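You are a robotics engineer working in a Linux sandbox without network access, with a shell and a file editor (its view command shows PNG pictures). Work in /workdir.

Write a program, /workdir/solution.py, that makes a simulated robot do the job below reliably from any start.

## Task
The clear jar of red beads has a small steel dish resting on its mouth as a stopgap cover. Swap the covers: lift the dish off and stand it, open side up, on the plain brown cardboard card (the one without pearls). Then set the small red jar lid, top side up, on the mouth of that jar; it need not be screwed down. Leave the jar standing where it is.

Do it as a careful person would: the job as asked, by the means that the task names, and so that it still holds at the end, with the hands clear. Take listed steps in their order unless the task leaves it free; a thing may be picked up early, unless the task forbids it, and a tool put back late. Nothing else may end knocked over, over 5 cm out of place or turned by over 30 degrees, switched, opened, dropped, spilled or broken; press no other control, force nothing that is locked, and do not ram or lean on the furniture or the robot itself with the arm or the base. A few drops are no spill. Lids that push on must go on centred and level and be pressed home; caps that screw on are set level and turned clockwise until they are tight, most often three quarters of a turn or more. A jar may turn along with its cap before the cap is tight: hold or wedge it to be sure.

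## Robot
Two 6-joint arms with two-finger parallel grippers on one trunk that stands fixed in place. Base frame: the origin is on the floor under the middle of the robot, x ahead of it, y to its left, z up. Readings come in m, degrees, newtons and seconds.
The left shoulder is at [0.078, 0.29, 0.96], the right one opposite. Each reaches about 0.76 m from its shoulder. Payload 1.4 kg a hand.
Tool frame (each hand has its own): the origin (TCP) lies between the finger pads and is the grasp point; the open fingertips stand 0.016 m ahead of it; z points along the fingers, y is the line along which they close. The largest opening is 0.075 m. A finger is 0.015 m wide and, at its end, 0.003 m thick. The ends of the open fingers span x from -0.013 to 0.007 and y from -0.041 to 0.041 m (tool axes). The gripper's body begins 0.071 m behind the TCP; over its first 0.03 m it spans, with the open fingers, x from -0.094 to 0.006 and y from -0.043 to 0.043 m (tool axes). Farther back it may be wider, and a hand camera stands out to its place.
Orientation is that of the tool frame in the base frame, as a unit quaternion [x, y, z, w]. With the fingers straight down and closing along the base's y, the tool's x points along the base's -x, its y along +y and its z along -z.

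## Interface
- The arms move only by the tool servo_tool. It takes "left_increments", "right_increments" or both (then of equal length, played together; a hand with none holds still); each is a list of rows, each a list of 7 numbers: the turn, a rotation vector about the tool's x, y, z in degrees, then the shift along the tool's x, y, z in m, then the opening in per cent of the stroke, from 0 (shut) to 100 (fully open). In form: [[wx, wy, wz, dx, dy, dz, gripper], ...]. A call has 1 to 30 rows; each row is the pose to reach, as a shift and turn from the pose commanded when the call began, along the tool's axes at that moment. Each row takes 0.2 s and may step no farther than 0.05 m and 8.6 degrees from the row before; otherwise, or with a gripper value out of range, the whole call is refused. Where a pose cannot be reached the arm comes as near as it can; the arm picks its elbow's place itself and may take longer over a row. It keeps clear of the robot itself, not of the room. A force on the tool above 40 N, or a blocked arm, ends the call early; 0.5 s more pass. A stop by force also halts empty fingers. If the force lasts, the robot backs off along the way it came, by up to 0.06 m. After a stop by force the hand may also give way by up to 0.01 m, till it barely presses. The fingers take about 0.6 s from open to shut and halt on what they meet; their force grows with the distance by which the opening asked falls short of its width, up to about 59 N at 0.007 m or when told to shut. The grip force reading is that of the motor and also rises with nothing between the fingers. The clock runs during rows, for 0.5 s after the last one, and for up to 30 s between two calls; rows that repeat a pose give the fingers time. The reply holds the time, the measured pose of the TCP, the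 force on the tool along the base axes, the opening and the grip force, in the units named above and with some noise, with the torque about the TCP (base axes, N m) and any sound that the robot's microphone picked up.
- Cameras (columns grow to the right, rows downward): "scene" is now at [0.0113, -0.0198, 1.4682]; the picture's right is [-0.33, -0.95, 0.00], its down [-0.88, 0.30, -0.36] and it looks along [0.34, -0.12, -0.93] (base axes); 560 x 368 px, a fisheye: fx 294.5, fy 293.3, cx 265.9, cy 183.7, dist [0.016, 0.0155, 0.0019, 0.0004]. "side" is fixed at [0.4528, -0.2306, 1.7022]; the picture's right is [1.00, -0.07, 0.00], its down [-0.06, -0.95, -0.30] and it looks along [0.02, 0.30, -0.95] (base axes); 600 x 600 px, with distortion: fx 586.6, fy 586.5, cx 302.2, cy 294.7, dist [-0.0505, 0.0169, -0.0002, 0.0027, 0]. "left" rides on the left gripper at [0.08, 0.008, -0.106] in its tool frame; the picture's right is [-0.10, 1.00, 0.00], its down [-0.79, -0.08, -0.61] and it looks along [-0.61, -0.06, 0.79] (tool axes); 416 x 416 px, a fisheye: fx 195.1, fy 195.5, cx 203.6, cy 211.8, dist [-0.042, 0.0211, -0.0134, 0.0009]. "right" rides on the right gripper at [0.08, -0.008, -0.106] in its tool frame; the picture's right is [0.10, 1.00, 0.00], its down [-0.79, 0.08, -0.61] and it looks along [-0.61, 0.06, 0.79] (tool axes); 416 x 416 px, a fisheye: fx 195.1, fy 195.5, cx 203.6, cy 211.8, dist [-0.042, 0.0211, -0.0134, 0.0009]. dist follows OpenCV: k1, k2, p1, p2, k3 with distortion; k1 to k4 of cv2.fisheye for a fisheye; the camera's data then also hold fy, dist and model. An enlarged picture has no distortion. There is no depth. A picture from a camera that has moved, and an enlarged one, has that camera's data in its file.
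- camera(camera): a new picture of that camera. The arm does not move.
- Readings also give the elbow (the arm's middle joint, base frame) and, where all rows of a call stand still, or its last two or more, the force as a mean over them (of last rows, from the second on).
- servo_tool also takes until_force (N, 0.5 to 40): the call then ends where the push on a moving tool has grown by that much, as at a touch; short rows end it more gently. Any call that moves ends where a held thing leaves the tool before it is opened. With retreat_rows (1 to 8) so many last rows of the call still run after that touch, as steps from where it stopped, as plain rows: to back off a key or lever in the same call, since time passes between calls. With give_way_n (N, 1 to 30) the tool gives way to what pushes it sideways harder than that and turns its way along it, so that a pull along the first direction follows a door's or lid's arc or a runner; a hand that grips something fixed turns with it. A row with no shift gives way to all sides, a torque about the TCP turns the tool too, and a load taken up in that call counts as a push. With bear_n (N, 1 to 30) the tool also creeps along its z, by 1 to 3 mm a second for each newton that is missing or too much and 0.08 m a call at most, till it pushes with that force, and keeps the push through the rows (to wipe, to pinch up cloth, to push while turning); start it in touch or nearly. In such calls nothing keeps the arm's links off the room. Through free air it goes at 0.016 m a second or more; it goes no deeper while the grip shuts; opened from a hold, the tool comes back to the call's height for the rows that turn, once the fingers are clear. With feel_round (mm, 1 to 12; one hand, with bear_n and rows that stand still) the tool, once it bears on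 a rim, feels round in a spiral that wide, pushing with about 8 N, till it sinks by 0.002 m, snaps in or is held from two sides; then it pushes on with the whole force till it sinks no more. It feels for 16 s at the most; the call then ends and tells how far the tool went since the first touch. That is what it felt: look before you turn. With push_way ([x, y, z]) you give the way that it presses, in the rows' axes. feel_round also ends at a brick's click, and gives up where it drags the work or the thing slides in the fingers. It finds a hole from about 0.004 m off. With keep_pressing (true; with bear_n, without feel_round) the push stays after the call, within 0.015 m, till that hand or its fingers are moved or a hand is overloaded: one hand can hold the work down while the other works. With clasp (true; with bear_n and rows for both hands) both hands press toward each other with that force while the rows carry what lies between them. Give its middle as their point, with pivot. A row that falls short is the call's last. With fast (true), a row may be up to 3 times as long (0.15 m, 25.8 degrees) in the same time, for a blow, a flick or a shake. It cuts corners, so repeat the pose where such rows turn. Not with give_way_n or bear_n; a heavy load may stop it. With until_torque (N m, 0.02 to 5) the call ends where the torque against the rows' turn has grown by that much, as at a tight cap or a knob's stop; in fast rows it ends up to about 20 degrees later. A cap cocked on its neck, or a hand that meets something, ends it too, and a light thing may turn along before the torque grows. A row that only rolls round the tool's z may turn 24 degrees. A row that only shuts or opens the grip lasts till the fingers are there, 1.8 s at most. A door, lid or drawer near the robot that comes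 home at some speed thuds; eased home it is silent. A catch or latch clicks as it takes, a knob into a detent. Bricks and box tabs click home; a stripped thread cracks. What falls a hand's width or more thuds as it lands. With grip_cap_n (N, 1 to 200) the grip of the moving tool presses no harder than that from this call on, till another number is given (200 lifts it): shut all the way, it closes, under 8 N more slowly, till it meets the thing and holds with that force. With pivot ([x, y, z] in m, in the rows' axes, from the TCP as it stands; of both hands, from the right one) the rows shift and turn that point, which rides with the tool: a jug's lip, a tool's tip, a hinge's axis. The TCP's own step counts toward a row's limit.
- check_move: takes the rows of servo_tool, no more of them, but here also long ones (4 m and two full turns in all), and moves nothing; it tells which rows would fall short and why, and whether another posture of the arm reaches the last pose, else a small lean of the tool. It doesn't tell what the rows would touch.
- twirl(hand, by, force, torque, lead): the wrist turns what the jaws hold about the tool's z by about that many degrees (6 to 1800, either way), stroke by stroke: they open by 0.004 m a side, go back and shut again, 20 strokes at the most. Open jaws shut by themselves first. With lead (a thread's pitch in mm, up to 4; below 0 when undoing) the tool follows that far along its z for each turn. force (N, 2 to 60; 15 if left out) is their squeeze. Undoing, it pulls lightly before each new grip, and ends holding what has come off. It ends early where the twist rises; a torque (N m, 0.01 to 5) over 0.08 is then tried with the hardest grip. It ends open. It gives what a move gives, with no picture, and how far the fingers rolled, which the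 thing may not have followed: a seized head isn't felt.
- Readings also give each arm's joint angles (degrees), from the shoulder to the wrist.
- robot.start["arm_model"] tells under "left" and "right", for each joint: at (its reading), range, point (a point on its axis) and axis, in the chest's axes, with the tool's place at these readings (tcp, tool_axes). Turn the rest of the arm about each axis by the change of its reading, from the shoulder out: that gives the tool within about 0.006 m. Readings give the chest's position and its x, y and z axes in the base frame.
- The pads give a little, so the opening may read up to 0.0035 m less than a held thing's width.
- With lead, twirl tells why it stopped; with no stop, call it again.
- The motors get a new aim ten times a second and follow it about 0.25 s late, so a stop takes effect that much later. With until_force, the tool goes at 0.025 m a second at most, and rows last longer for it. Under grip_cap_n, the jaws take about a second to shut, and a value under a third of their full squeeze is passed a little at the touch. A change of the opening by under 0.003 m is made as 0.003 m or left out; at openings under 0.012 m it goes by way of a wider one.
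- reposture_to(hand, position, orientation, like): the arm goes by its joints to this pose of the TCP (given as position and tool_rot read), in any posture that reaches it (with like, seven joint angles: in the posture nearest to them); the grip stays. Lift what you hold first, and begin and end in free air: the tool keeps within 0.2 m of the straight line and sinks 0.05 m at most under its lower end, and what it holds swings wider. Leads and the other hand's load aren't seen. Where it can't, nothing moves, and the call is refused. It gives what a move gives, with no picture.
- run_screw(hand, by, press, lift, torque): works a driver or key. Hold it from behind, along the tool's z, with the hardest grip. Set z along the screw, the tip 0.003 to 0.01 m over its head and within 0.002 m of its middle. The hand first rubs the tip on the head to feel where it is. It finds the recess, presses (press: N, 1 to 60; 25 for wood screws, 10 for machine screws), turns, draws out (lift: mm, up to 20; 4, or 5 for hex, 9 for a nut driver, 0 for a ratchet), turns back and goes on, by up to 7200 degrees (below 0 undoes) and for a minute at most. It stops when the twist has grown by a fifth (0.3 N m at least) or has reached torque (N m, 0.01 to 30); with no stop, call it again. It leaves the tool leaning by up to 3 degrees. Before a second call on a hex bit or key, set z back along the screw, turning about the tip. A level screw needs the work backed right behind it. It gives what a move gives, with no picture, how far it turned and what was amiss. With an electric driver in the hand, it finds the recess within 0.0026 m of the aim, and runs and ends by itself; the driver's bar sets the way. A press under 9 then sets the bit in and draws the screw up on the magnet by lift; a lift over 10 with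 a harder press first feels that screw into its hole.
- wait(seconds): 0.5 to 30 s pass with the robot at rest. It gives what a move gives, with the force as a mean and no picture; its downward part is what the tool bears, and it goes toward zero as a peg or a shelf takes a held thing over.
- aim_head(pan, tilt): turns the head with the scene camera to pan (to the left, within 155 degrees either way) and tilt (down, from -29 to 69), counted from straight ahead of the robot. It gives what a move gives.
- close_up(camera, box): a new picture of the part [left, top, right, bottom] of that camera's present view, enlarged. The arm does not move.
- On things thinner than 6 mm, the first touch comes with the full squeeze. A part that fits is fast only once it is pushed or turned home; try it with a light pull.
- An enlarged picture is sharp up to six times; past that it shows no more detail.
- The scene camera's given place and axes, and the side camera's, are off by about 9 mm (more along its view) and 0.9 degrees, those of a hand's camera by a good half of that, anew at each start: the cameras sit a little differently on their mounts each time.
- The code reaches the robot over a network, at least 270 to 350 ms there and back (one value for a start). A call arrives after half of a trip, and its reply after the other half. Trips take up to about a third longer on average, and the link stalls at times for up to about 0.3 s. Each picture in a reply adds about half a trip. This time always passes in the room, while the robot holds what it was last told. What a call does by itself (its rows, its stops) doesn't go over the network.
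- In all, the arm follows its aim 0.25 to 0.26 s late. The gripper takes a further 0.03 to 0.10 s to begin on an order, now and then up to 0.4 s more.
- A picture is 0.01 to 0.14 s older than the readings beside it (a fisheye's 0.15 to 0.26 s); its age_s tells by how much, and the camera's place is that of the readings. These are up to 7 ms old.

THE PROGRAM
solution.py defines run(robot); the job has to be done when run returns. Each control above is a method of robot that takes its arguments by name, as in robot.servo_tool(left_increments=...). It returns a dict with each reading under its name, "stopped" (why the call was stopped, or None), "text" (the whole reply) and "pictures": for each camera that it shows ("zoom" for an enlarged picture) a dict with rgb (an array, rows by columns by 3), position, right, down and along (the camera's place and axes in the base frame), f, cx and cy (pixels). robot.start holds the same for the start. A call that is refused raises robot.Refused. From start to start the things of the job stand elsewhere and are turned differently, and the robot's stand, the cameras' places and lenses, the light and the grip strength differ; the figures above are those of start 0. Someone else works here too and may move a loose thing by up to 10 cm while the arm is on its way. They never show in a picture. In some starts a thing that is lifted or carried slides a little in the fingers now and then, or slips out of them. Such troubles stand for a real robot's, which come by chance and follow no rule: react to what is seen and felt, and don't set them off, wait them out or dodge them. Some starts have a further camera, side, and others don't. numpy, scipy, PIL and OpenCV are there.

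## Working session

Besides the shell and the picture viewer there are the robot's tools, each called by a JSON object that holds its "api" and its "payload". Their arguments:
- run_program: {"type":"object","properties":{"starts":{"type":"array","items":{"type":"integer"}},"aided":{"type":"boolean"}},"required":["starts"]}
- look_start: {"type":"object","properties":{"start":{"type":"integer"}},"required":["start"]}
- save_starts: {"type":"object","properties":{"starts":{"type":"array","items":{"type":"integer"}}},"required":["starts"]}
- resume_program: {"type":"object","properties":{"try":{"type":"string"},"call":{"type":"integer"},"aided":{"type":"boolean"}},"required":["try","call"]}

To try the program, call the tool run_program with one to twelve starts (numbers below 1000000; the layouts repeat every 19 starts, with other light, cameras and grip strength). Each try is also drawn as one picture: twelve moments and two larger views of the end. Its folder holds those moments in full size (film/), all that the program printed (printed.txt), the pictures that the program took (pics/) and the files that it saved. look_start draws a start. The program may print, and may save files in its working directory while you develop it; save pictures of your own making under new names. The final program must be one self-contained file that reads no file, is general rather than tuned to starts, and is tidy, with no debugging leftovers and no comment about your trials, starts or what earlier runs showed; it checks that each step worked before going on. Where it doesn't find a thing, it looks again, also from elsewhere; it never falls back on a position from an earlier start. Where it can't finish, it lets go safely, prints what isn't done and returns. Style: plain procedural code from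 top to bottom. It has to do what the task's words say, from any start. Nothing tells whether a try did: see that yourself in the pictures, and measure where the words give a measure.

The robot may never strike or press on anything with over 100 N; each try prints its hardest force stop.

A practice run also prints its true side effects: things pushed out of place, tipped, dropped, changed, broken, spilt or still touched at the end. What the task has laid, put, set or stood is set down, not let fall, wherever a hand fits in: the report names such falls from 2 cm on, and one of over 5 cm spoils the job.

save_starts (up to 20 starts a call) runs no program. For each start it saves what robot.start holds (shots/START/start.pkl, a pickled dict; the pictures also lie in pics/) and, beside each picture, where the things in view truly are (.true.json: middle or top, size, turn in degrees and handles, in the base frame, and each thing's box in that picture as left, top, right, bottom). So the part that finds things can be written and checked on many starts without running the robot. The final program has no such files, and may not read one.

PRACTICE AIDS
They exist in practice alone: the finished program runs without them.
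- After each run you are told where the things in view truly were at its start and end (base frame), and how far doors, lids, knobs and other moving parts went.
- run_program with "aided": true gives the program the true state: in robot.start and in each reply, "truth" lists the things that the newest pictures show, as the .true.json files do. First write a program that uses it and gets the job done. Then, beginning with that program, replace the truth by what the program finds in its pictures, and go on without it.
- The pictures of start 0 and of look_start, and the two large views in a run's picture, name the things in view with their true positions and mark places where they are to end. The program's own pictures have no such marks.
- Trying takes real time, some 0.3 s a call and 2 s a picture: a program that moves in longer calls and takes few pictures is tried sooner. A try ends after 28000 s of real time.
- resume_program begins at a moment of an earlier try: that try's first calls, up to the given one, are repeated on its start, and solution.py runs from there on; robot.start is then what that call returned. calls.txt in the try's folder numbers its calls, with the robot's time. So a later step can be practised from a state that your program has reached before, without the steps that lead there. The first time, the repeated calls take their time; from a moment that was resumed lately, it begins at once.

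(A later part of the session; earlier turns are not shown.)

{"api": "run_program", "payload": {"starts": [12,4,13,5,17,9,14,16], "aided": true}}

```text
start 12: the program ran to its end; ended at 215 s after 174 calls; force stops 0; side effects: none; picture: runs/016_start12/film.png
truly, at the start (base frame, m): steel dish middle [0.465, -0.04, 0.865], turned 27.0 degrees; plain winding card middle [0.412, 0.281, 0.761], turned -121.0 degrees; jar lid middle [0.551, -0.056, 0.766], turned -45.0 degrees; red bead jar middle [0.465, -0.04, 0.804], turned 27.0 degrees; teal floss middle [0.311, 0.411, 0.761]; upper front lock middle [0.573, 0.335, 0.831], turned to -0.0 degrees (shut 0.0, open 80.0); front leg section middle [0.587, 0.352, 0.867], slid to -0.0 (shut 0.0, open 0.15); front tripod leg middle [0.6, 0.364, 0.919], turned to -0.0 degrees (shut -1.0, open 16.0); front leg foot section middle [0.583, 0.346, 0.846], slid to -0.0 (shut 0.0, open 0.15); lower front lock middle [0.567, 0.329, 0.805], turned to -0.0 degrees (shut 0.0, open 80.0); teal floss reel middle [0.237, 0.456, 0.786], turned -45.0 degrees; front leg brace middle [0.609, 0.374, 0.846], turned to 0.0 degrees (shut -2.0, open 60.0); tripod middle [0.636, 0.403, 0.951], turned -45.0 degrees; tilt lock knob middle [0.616, 0.407, 1.096], turned to 0.0 degrees (shut 0.0, open 120.0); gold thread reel middle [0.468, 0.502, 0.786], turned -45.0 degrees; pan head middle [0.638, 0.405, 1.083], turned to -0.0 degrees (shut 0.0, open 90.0)
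truly, at the end (base frame, m): steel dish middle [0.414, 0.281, 0.779], turned 50.0 degrees; plain winding card middle [0.412, 0.281, 0.761], turned -121.0 degrees; jar lid middle [0.465, -0.04, 0.848], turned -45.0 degrees; red bead jar middle [0.465, -0.04, 0.804], turned 28.0 degrees; teal floss reel middle [0.237, 0.456, 0.786], turned -45.0 degrees; teal floss middle [0.311, 0.411, 0.761]; winder spindle middle [0.219, 0.559, 0.784], turned to 0.0 degrees (shut 0.0, open 360.0); turn counter pointer middle [0.263, 0.595, 0.778], turned to 0.0 degrees (shut 0.0, open 360.0); winder crank middle [0.16, 0.618, 0.781], turned to 0.0 degrees (shut 0.0, open 360.0); gold thread reel middle [0.468, 0.502, 0.786], turned -45.0 degrees; thimble middle [0.272, 0.682, 0.771], turned -45.0 degrees; gold thread middle [0.479, 0.499, 0.76]; front tripod leg middle [0.6, 0.364, 0.919], turned to -0.0 degrees (shut -1.0, open 16.0); tilt lock knob middle [0.616, 0.407, 1.096], turned to 0.0 degrees (shut 0.0, open 120.0); front leg section middle [0.587, 0.352, 0.867], slid to -0.0 (shut 0.0, open 0.15); upper front lock middle [0.573, 0.335, 0.831], turned to -0.0 degrees (shut 0.0, open 80.0)
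truly, parts that move: upper front lock turns from 0 (shut) to 80 (open) degrees: -0 at the start, -0 to -0 on the way, -0 at the end; front leg section slides from 0 (shut) to 150 (open) mm: -0 at the start, -0 to -0 on the way, -0 at the end; front tripod leg turns from -1 (shut) to 16 (open) degrees: -0 at the start, -0 to -0 on the way, -0 at the end; front leg foot section slides from 0 (shut) to 150 (open) mm: -0 at the start, -0 to -0 on the way, -0 at the end; lower front lock turns from 0 (shut) to 80 (open) degrees: -0 at the start, -0 to -0 on the way, -0 at the end; front leg brace turns from -2 (shut) to 60 (open) degrees: 0 at the start, 0 to 0 on the way, 0 at the end; tilt lock knob turns from 0 (shut) to 120 (open) degrees: 0 at the start, 0 to 0 on the way, 0 at the end; pan head turns from 0 (shut) to 90 (open) degrees: -0 at the start, -0 to -0 on the way, -0 at the end
0 fault ('aside',)
94 injected
174 Done: the dish stands on the card and the lid sits on the jar.

start 4: the program ran to its end; ended at 121 s after 94 calls; force stops 0; side effects: none; picture: runs/016_start4/film.png
truly, at the start (base frame, m): steel dish middle [0.412, 0.019, 0.865], turned -130.0 degrees; plain winding card middle [0.364, 0.2, 0.761], turned 32.0 degrees; jar lid middle [0.569, -0.145, 0.766], turned -45.0 degrees; red bead jar middle [0.412, 0.019, 0.804], turned -130.0 degrees; upper front lock middle [0.537, 0.3, 0.831], turned to -0.0 degrees (shut 0.0, open 80.0); teal floss middle [0.276, 0.376, 0.761]; front leg section middle [0.552, 0.316, 0.867], slid to -0.0 (shut 0.0, open 0.15); lower front lock middle [0.532, 0.294, 0.805], turned to -0.0 degrees (shut 0.0, open 80.0); front leg foot section middle [0.547, 0.311, 0.846], slid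 to -0.0 (shut 0.0, open 0.15); front tripod leg middle [0.564, 0.329, 0.919], turned to -0.0 degrees (shut -1.0, open 16.0); teal floss reel middle [0.201, 0.421, 0.786], turned -45.0 degrees; front leg brace middle [0.574, 0.339, 0.846], turned to 0.0 degrees (shut -2.0, open 60.0); tripod middle [0.601, 0.368, 0.951], turned -45.0 degrees; glass bowl middle [0.619, 0.211, 0.784], turned -45.0 degrees; tilt lock knob middle [0.581, 0.371, 1.096], turned to 0.0 degrees (shut 0.0, open 120.0); pan head middle [0.603, 0.37, 1.083], turned to -0.0 degrees (shut 0.0, open 90.0)
truly, at the end (base frame, m): steel dish middle [0.412, 0.019, 0.865], turned -130.0 degrees; plain winding card middle [0.364, 0.2, 0.761], turned 32.0 degrees; jar lid middle [0.569, -0.145, 0.766], turned -45.0 degrees; red bead jar middle [0.412, 0.019, 0.804], turned -130.0 degrees; teal floss reel middle [0.201, 0.421, 0.786], turned -45.0 degrees; winder spindle middle [0.184, 0.523, 0.784], turned to 0.0 degrees (shut 0.0, open 360.0); teal floss middle [0.276, 0.376, 0.761]; winder crank middle [0.125, 0.582, 0.781], turned to 0.0 degrees (shut 0.0, open 360.0); gold thread reel middle [0.432, 0.467, 0.786], turned -45.0 degrees; thimble middle [0.237, 0.647, 0.771], turned -45.0 degrees; gold thread middle [0.443, 0.464, 0.76]; tilt lock knob middle [0.581, 0.371, 1.096], turned to 0.0 degrees (shut 0.0, open 120.0); front tripod leg middle [0.564, 0.329, 0.919], turned to -0.0 degrees (shut -1.0, open 16.0); front leg section middle [0.552, 0.316, 0.867], slid to -0.0 (shut 0.0, open 0.15); left tripod leg middle [0.586, 0.424, 0.919], turned to -0.0 degrees (shut -1.0, open 16.0); tripod middle [0.601, 0.368, 0.951], turned -45.0 degrees
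truly, parts that move: upper front lock turns from 0 (shut) to 80 (open) degrees: -0 at the start, -0 to -0 on the way, -0 at the end; front leg section slides from 0 (shut) to 150 (open) mm: -0 at the start, -0 to -0 on the way, -0 at the end; lower front lock turns from 0 (shut) to 80 (open) degrees: -0 at the start, -0 to -0 on the way, -0 at the end; front leg foot section slides from 0 (shut) to 150 (open) mm: -0 at the start, -0 to -0 on the way, -0 at the end; front tripod leg turns from -1 (shut) to 16 (open) degrees: -0 at the start, -0 to -0 on the way, -0 at the end; front leg brace turns from -2 (shut) to 60 (open) degrees: 0 at the start, 0 to 0 on the way, 0 at the end; tilt lock knob turns from 0 (shut) to 120 (open) degrees: 0 at the start, 0 to 0 on the way, 0 at the end; pan head turns from 0 (shut) to 90 (open) degrees: -0 at the start, -0 to -0 on the way, -0 at the end
0 fault ('blind',)
20 the dish is not to be seen
38 the dish is not to be seen
56 the dish is not to be seen
74 the dish is not to be seen
92 the dish is not to be seen
94 Not done: the dish is not on the card, and the lid is not on the jar.

start 13: the program ran to its end; ended at 356 s after 255 calls; force stops 0; side effects: none; picture: runs/016_start13/film.png
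truly, at the start (base frame, m): steel dish middle [0.654, 0.031, 0.865], turned -100.0 degrees; plain winding card middle [0.52, 0.148, 0.761], turned 132.0 degrees; jar lid middle [0.6, -0.149, 0.766], turned -90.0 degrees; red bead jar middle [0.654, 0.031, 0.804], turned -100.0 degrees
truly, at the end (base frame, m): steel dish middle [0.523, 0.146, 0.779], turned -64.0 degrees; plain winding card middle [0.52, 0.148, 0.761], turned 132.0 degrees; jar lid middle [0.6, -0.149, 0.766], turned -90.0 degrees; red bead jar middle [0.654, 0.031, 0.804], turned -99.0 degrees
0 fault ('blind',)
75 no hand can take and put the lid as things stand
118 the hand does not get to the lid
163 the hand does not get to the lid
208 the hand does not get to the lid
252 the hand does not get to the lid
255 Not done: the dish is on the card, but the lid is not on the jar.

start 5: the program ran to its end; ended at 162 s after 126 calls; force stops 0; side effects: none; picture: runs/016_start5/film.png
truly, at the start (base frame, m): steel dish middle [0.53, 0.033, 0.865], turned 143.0 degrees; plain winding card middle [0.406, 0.098, 0.761], turned -143.0 degrees; jar lid middle [0.599, -0.193, 0.766], turned -45.0 degrees; red bead jar middle [0.53, 0.033, 0.804], turned 143.0 degrees; teal floss middle [0.382, 0.34, 0.761]; teal floss reel middle [0.308, 0.385, 0.786], turned -45.0 degrees; upper front lock middle [0.644, 0.264, 0.831], turned to -0.0 degrees (shut 0.0, open 80.0); lower front lock middle [0.638, 0.258, 0.805], turned to -0.0 degrees (shut 0.0, open 80.0); front leg section middle [0.658, 0.281, 0.867], slid to -0.0 (shut 0.0, open 0.15); front leg foot section middle [0.654, 0.275, 0.846], slid to -0.0 (shut 0.0, open 0.15); front tripod leg middle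 [0.67, 0.294, 0.919], turned to -0.0 degrees (shut -1.0, open 16.0); winder spindle middle [0.29, 0.488, 0.784], turned to 0.0 degrees (shut 0.0, open 360.0); gold thread reel middle [0.539, 0.431, 0.786], turned -45.0 degrees; front leg brace middle [0.68, 0.303, 0.846], turned to 0.0 degrees (shut -2.0, open 60.0); gold thread middle [0.55, 0.428, 0.76]; tilt lock knob middle [0.687, 0.336, 1.096], turned to 0.0 degrees (shut 0.0, open 120.0)
truly, at the end (base frame, m): steel dish middle [0.409, 0.097, 0.779], turned 144.0 degrees; plain winding card middle [0.406, 0.098, 0.761], turned -143.0 degrees; jar lid middle [0.529, 0.033, 0.848], turned -21.0 degrees; red bead jar middle [0.529, 0.033, 0.804], turned 143.0 degrees; teal floss reel middle [0.308, 0.385, 0.786], turned -45.0 degrees; winder spindle middle [0.29, 0.488, 0.784], turned to 0.0 degrees (shut 0.0, open 360.0); winder crank middle [0.231, 0.547, 0.781], turned to 0.0 degrees (shut 0.0, open 360.0); teal floss middle [0.382, 0.34, 0.761]; thimble middle [0.343, 0.612, 0.771], turned -45.0 degrees; gold thread reel middle [0.539, 0.431, 0.786], turned -45.0 degrees; teaspoon middle [0.378, 0.675, 0.767], turned -33.0 degrees; gold thread middle [0.55, 0.428, 0.76]
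truly, parts that move: upper front lock turns from 0 (shut) to 80 (open) degrees: -0 at the start, -0 to -0 on the way, -0 at the end; lower front lock turns from 0 (shut) to 80 (open) degrees: -0 at the start, -0 to -0 on the way, -0 at the end; front leg section slides from 0 (shut) to 150 (open) mm: -0 at the start, -0 to -0 on the way, -0 at the end; front leg foot section slides from 0 (shut) to 150 (open) mm: -0 at the start, -0 to -0 on the way, -0 at the end; front tripod leg turns from -1 (shut) to 16 (open) degrees: -0 at the start, -0 to -0 on the way, -0 at the end; winder spindle turns from 0 (shut) to 360 (open) degrees: 0 at the start, 0 to 0 on the way, 0 at the end; front leg brace turns from -2 (shut) to 60 (open) degrees: 0 at the start, 0 to 0 on the way, 0 at the end; tilt lock knob turns from 0 (shut) to 120 (open) degrees: 0 at the start, 0 to 0 on the way, 0 at the end
0 fault ('lose', 'card', 3)
126 Done: the dish stands on the card and the lid sits on the jar.

start 17: the program ran to its end; ended at 792 s after 714 calls; force stops 0; side effects: none; picture: runs/016_start17/film.png
truly, at the start (base frame, m): steel dish middle [0.45, 0.071, 0.865], turned 104.0 degrees; plain winding card middle [0.405, 0.245, 0.761], turned -37.0 degrees; jar lid middle [0.633, -0.138, 0.766], turned -45.0 degrees; red bead jar middle [0.45, 0.071, 0.804], turned 104.0 degrees; teal floss middle [0.347, 0.376, 0.761]; teal floss reel middle [0.272, 0.421, 0.786], turned -45.0 degrees; upper front lock middle [0.608, 0.3, 0.831], turned to -0.0 degrees (shut 0.0, open 80.0); front leg section middle [0.623, 0.316, 0.867], slid to -0.0 (shut 0.0, open 0.15); front leg foot section middle [0.618, 0.31, 0.846], slid to -0.0 (shut 0.0, open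 0.15); lower front lock middle [0.603, 0.294, 0.805], turned to -0.0 degrees (shut 0.0, open 80.0); front tripod leg middle [0.635, 0.329, 0.919], turned to -0.0 degrees (shut -1.0, open 16.0); front leg brace middle [0.644, 0.338, 0.846], turned to 0.0 degrees (shut -2.0, open 60.0); gold thread reel middle [0.503, 0.466, 0.786], turned -45.0 degrees; tripod middle [0.672, 0.368, 0.951], turned -45.0 degrees; tilt lock knob middle [0.652, 0.371, 1.096], turned to 0.0 degrees (shut 0.0, open 120.0); gold thread middle [0.514, 0.464, 0.76]
truly, at the end (base frame, m): 
truly, parts that move: upper front lock turns from 0 (shut) to 80 (open) degrees: -0 at the start, -0 to -0 on the way, -0 at the end; front leg section slides from 0 (shut) to 150 (open) mm: -0 at the start, -0 to -0 on the way, -0 at the end; front leg foot section slides from 0 (shut) to 150 (open) mm: -0 at the start, -0 to -0 on the way, -0 at the end; lower front lock turns from 0 (shut) to 80 (open) degrees: -0 at the start, -0 to -0 on the way, -0 at the end; front tripod leg turns from -1 (shut) to 16 (open) degrees: -0 at the start, -0 to -0 on the way, -0 at the end; front leg brace turns from -2 (shut) to 60 (open) degrees: 0 at the start, 0 to 0 on the way, 0 at the end; tilt lock knob turns from 0 (shut) to 120 (open) degrees: 0 at the start, 0 to 0 on the way, 0 at the end; winder spindle turns from 0 (shut) to 360 (open) degrees: 0 at the start, 0 to 0 on the way, 0 at the end
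0 fault ('cock', 0, 0.008)
97 the lid is not to be seen on the jar
302 the lid does not go onto the neck
530 the lid does not go onto the neck
672 the left hand is held up by something
711 the lid is not where it was
714 Not done: the dish is on the card, but the lid is not on the jar.

start 9: the program ran to its end; ended at 166 s after 134 calls; force stops 0; side effects: none; picture: runs/016_start9/film.png
truly, at the start (base frame, m): steel dish middle [0.486, 0.075, 0.865], turned -153.0 degrees; plain winding card middle [0.354, 0.137, 0.761], turned 64.0 degrees; jar lid middle [0.596, -0.054, 0.766], turned -45.0 degrees; red bead jar middle [0.486, 0.075, 0.804], turned -153.0 degrees; teal floss middle [0.311, 0.411, 0.761]; upper front lock middle [0.573, 0.335, 0.831], turned to -0.0 degrees (shut 0.0, open 80.0); lower front lock middle [0.567, 0.329, 0.805], turned to -0.0 degrees (shut 0.0, open 80.0); front leg section middle [0.587, 0.352, 0.867], slid to -0.0 (shut 0.0, open 0.15); front leg foot section middle [0.583, 0.346, 0.846], slid to -0.0 (shut 0.0, open 0.15); teal floss reel middle [0.237, 0.456, 0.786], turned -45.0 degrees; front tripod leg middle [0.6, 0.365, 0.919], turned to -0.0 degrees (shut -1.0, open 16.0); front leg brace middle [0.609, 0.374, 0.846], turned to 0.0 degrees (shut -2.0, open 60.0); glass bowl middle [0.655, 0.246, 0.784], turned -45.0 degrees; tripod middle [0.636, 0.403, 0.951], turned -45.0 degrees; tilt lock knob middle [0.616, 0.407, 1.096], turned to 0.0 degrees (shut 0.0, open 120.0); tassel floss middle [0.667, 0.106, 0.763]
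truly, at the end (base frame, m): steel dish middle [0.352, 0.139, 0.779], turned -150.0 degrees; plain winding card middle [0.354, 0.137, 0.761], turned 64.0 degrees; jar lid middle [0.486, 0.075, 0.848], turned -28.0 degrees; red bead jar middle [0.486, 0.075, 0.804], turned -153.0 degrees; teal floss reel middle [0.237, 0.456, 0.786], turned -45.0 degrees; winder spindle middle [0.219, 0.559, 0.784], turned to 0.0 degrees (shut 0.0, open 360.0); teal floss middle [0.311, 0.411, 0.761]; turn counter pointer middle [0.262, 0.595, 0.778], turned to 0.0 degrees (shut 0.0, open 360.0); winder crank middle [0.16, 0.618, 0.781], turned to 0.0 degrees (shut 0.0, open 360.0); gold thread reel middle [0.468, 0.502, 0.786], turned -45.0 degrees; thimble middle [0.272, 0.682, 0.771], turned -45.0 degrees; gold thread middle [0.479, 0.499, 0.76]; front tripod leg middle [0.6, 0.365, 0.919], turned to -0.0 degrees (shut -1.0, open 16.0); tilt lock knob middle [0.616, 0.407, 1.096], turned to 0.0 degrees (shut 0.0, open 120.0); front leg section middle [0.587, 0.352, 0.867], slid to -0.0 (shut 0.0, open 0.15); front leg foot section middle [0.583, 0.346, 0.846], slid to -0.0 (shut 0.0, open 0.15)
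truly, parts that move: upper front lock turns from 0 (shut) to 80 (open) degrees: -0 at the start, -0 to -0 on the way, -0 at the end; lower front lock turns from 0 (shut) to 80 (open) degrees: -0 at the start, -0 to -0 on the way, -0 at the end; front leg section slides from 0 (shut) to 150 (open) mm: -0 at the start, -0 to -0 on the way, -0 at the end; front leg foot section slides from 0 (shut) to 150 (open) mm: -0 at the start, -0 to -0 on the way, -0 at the end; front tripod leg turns from -1 (shut) to 16 (open) degrees: -0 at the start, -0 to -0 on the way, -0 at the end; front leg brace turns from -2 (shut) to 60 (open) degrees: 0 at the start, 0 to 0 on the way, 0 at the end; tilt lock knob turns from 0 (shut) to 120 (open) degrees: 0 at the start, 0 to 0 on the way, 0 at the end; winder spindle turns from 0 (shut) to 360 (open) degrees: 0 at the start, 0 to 0 on the way, 0 at the end
0 fault ('again',)
134 Done: the dish stands on the card and the lid sits on the jar.

start 14: the program ran to its end; ended at 1036 s after 958 calls; force stops 0; side effects: none; picture: runs/016_start14/film.png
truly, at the start (base frame, m): steel dish middle [0.453, 0.084, 0.865], turned 168.0 degrees; plain winding card middle [0.319, 0.248, 0.761], turned -86.0 degrees; jar lid middle [0.578, -0.012, 0.766], turned -45.0 degrees; red bead jar middle [0.453, 0.084, 0.804], turned 168.0 degrees; teal floss middle [0.347, 0.447, 0.761]; teal floss reel middle [0.272, 0.492, 0.786], turned -45.0 degrees; upper front lock middle [0.608, 0.371, 0.831], turned to -0.0 degrees (shut 0.0, open 80.0); lower front lock middle [0.603, 0.365, 0.805], turned to -0.0 degrees (shut 0.0, open 80.0); front leg section middle [0.623, 0.387, 0.867], slid to -0.0 (shut 0.0, open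 0.15); front leg foot section middle [0.618, 0.381, 0.846], slid to -0.0 (shut 0.0, open 0.15); front tripod leg middle [0.635, 0.4, 0.919], turned to -0.0 degrees (shut -1.0, open 16.0); gold thread reel middle [0.503, 0.537, 0.786], turned -45.0 degrees; winder spindle middle [0.254, 0.594, 0.784], turned to 0.0 degrees (shut 0.0, open 360.0); gold thread middle [0.514, 0.534, 0.76]; tilt lock knob middle [0.652, 0.442, 1.096], turned to 0.0 degrees (shut 0.0, open 120.0); tripod middle [0.672, 0.439, 0.951], turned -45.0 degrees
truly, at the end (base frame, m): steel dish middle [0.317, 0.249, 0.779], turned -171.0 degrees; plain winding card middle [0.319, 0.248, 0.761], turned -86.0 degrees; jar lid middle [0.547, 0.121, 0.766], turned -137.0 degrees; red bead jar middle [0.456, 0.083, 0.804], turned 167.0 degrees; teal floss reel middle [0.272, 0.492, 0.786], turned -45.0 degrees; teal floss middle [0.347, 0.447, 0.761]; winder spindle middle [0.254, 0.594, 0.784], turned to 0.0 degrees (shut 0.0, open 360.0); winder crank middle [0.195, 0.653, 0.781], turned to 0.0 degrees (shut 0.0, open 360.0); gold thread reel middle [0.503, 0.537, 0.786], turned -45.0 degrees; thimble middle [0.307, 0.718, 0.771], turned -45.0 degrees; gold thread middle [0.514, 0.534, 0.76]; front tripod leg middle [0.635, 0.4, 0.919], turned to -0.0 degrees (shut -1.0, open 16.0); front leg section middle [0.623, 0.387, 0.867], slid to -0.0 (shut 0.0, open 0.15); upper front lock middle [0.608, 0.371, 0.831], turned to -0.0 degrees (shut 0.0, open 80.0); tilt lock knob middle [0.652, 0.442, 1.096], turned to 0.0 degrees (shut 0.0, open 120.0); front leg foot section middle [0.618, 0.381, 0.846], slid to -0.0 (shut 0.0, open 0.15)
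truly, parts that move: upper front lock turns from 0 (shut) to 80 (open) degrees: -0 at the start, -0 to -0 on the way, -0 at the end; lower front lock turns from 0 (shut) to 80 (open) degrees: -0 at the start, -0 to -0 on the way, -0 at the end; front leg section slides from 0 (shut) to 150 (open) mm: -0 at the start, -0 to -0 on the way, -0 at the end; front leg foot section slides from 0 (shut) to 150 (open) mm: -0 at the start, -0 to -0 on the way, -0 at the end; front tripod leg turns from -1 (shut) to 16 (open) degrees: -0 at the start, -0 to -0 on the way, -0 at the end; winder spindle turns from 0 (shut) to 360 (open) degrees: 0 at the start, 0 to 0 on the way, 0 at the end; tilt lock knob turns from 0 (shut) to 120 (open) degrees: 0 at the start, 0 to 0 on the way, 0 at the end; winder crank turns from 0 (shut) to 360 (open) degrees: 0 at the start, 0 to 0 on the way, 0 at the end
0 fault ('cock', 0.009, 0.0)
96 the lid is not to be seen on the jar
295 the lid does not go onto the neck
517 the lid does not go onto the neck
726 the lid does not go onto the neck
937 the lid does not go onto the neck
958 Not done: the dish is on the card, but the lid is not on the jar.

start 16: the program ran to its end; ended at 195 s after 136 calls; force stops 0; side effects: none; picture: runs/016_start16/film.png
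truly, at the start (base frame, m): steel dish middle [0.549, 0.052, 0.865], turned -32.0 degrees; plain winding card middle [0.37, 0.268, 0.761], turned -152.0 degrees; jar lid middle [0.633, -0.018, 0.766], turned -45.0 degrees; red bead jar middle [0.549, 0.052, 0.804], turned -32.0 degrees; teal floss middle [0.347, 0.446, 0.761]; teal floss reel middle [0.272, 0.491, 0.786], turned -45.0 degrees; upper front lock middle [0.608, 0.37, 0.831], turned to -0.0 degrees (shut 0.0, open 80.0); lower front lock middle [0.603, 0.364, 0.805], turned to -0.0 degrees (shut 0.0, open 80.0); front leg section middle [0.623, 0.387, 0.867], slid to -0.0 (shut 0.0, open 0.15); front leg foot section middle [0.618, 0.381, 0.846], slid to -0.0 (shut 0.0, open 0.15); front tripod leg middle [0.635, 0.4, 0.919], turned to -0.0 degrees (shut -1.0, open 16.0); front leg brace middle [0.644, 0.409, 0.846], turned to 0.0 degrees (shut -2.0, open 60.0); gold thread reel middle [0.503, 0.537, 0.786], turned -45.0 degrees; tilt lock knob middle [0.652, 0.442, 1.096], turned to 0.0 degrees (shut 0.0, open 120.0); tripod middle [0.672, 0.439, 0.951], turned -45.0 degrees; winder spindle middle [0.255, 0.594, 0.784], turned to 0.0 degrees (shut 0.0, open 360.0)
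truly, at the end (base frame, m): steel dish middle [0.374, 0.267, 0.779], turned -19.0 degrees; plain winding card middle [0.37, 0.268, 0.761], turned -151.0 degrees; jar lid middle [0.633, -0.018, 0.766], turned -45.0 degrees; red bead jar middle [0.549, 0.052, 0.804], turned -32.0 degrees; teal floss reel middle [0.272, 0.491, 0.786], turned -45.0 degrees; teal floss middle [0.347, 0.446, 0.761]; winder spindle middle [0.255, 0.594, 0.784], turned to 0.0 degrees (shut 0.0, open 360.0); winder crank middle [0.196, 0.653, 0.781], turned to 0.0 degrees (shut 0.0, open 360.0); gold thread reel middle [0.503, 0.537, 0.786], turned -45.0 degrees; thimble middle [0.308, 0.718, 0.771], turned -45.0 degrees; gold thread middle [0.514, 0.534, 0.76]; front tripod leg middle [0.635, 0.4, 0.919], turned to -0.0 degrees (shut -1.0, open 16.0); front leg section middle [0.623, 0.387, 0.867], slid to -0.0 (shut 0.0, open 0.15); upper front lock middle [0.608, 0.37, 0.831], turned to -0.0 degrees (shut 0.0, open 80.0); tilt lock knob middle [0.652, 0.442, 1.096], turned to 0.0 degrees (shut 0.0, open 120.0); front leg foot section middle [0.618, 0.381, 0.846], slid to -0.0 (shut 0.0, open 0.15)
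truly, parts that move: upper front lock turns from 0 (shut) to 80 (open) degrees: -0 at the start, -0 to -0 on the way, -0 at the end; lower front lock turns from 0 (shut) to 80 (open) degrees: -0 at the start, -0 to -0 on the way, -0 at the end; front leg section slides from 0 (shut) to 150 (open) mm: -0 at the start, -0 to -0 on the way, -0 at the end; front leg foot section slides from 0 (shut) to 150 (open) mm: -0 at the start, -0 to -0 on the way, -0 at the end; front tripod leg turns from -1 (shut) to 16 (open) degrees: -0 at the start, -0 to -0 on the way, -0 at the end; front leg brace turns from -2 (shut) to 60 (open) degrees: 0 at the start, 0 to 0 on the way, 0 at the end; tilt lock knob turns from 0 (shut) to 120 (open) degrees: 0 at the start, 0 to 0 on the way, 0 at the end; winder spindle turns from 0 (shut) to 360 (open) degrees: 0 at the start, 0 to 0 on the way, 0 at the end
0 fault ('lose', 'lid', 4)
66 the lid is not where it was
83 the lid is not where it was
100 the lid is not where it was
116 the lid is not where it was
133 the lid is not where it was
136 Not done: the dish is on the card, but the lid is not on the jar.
```

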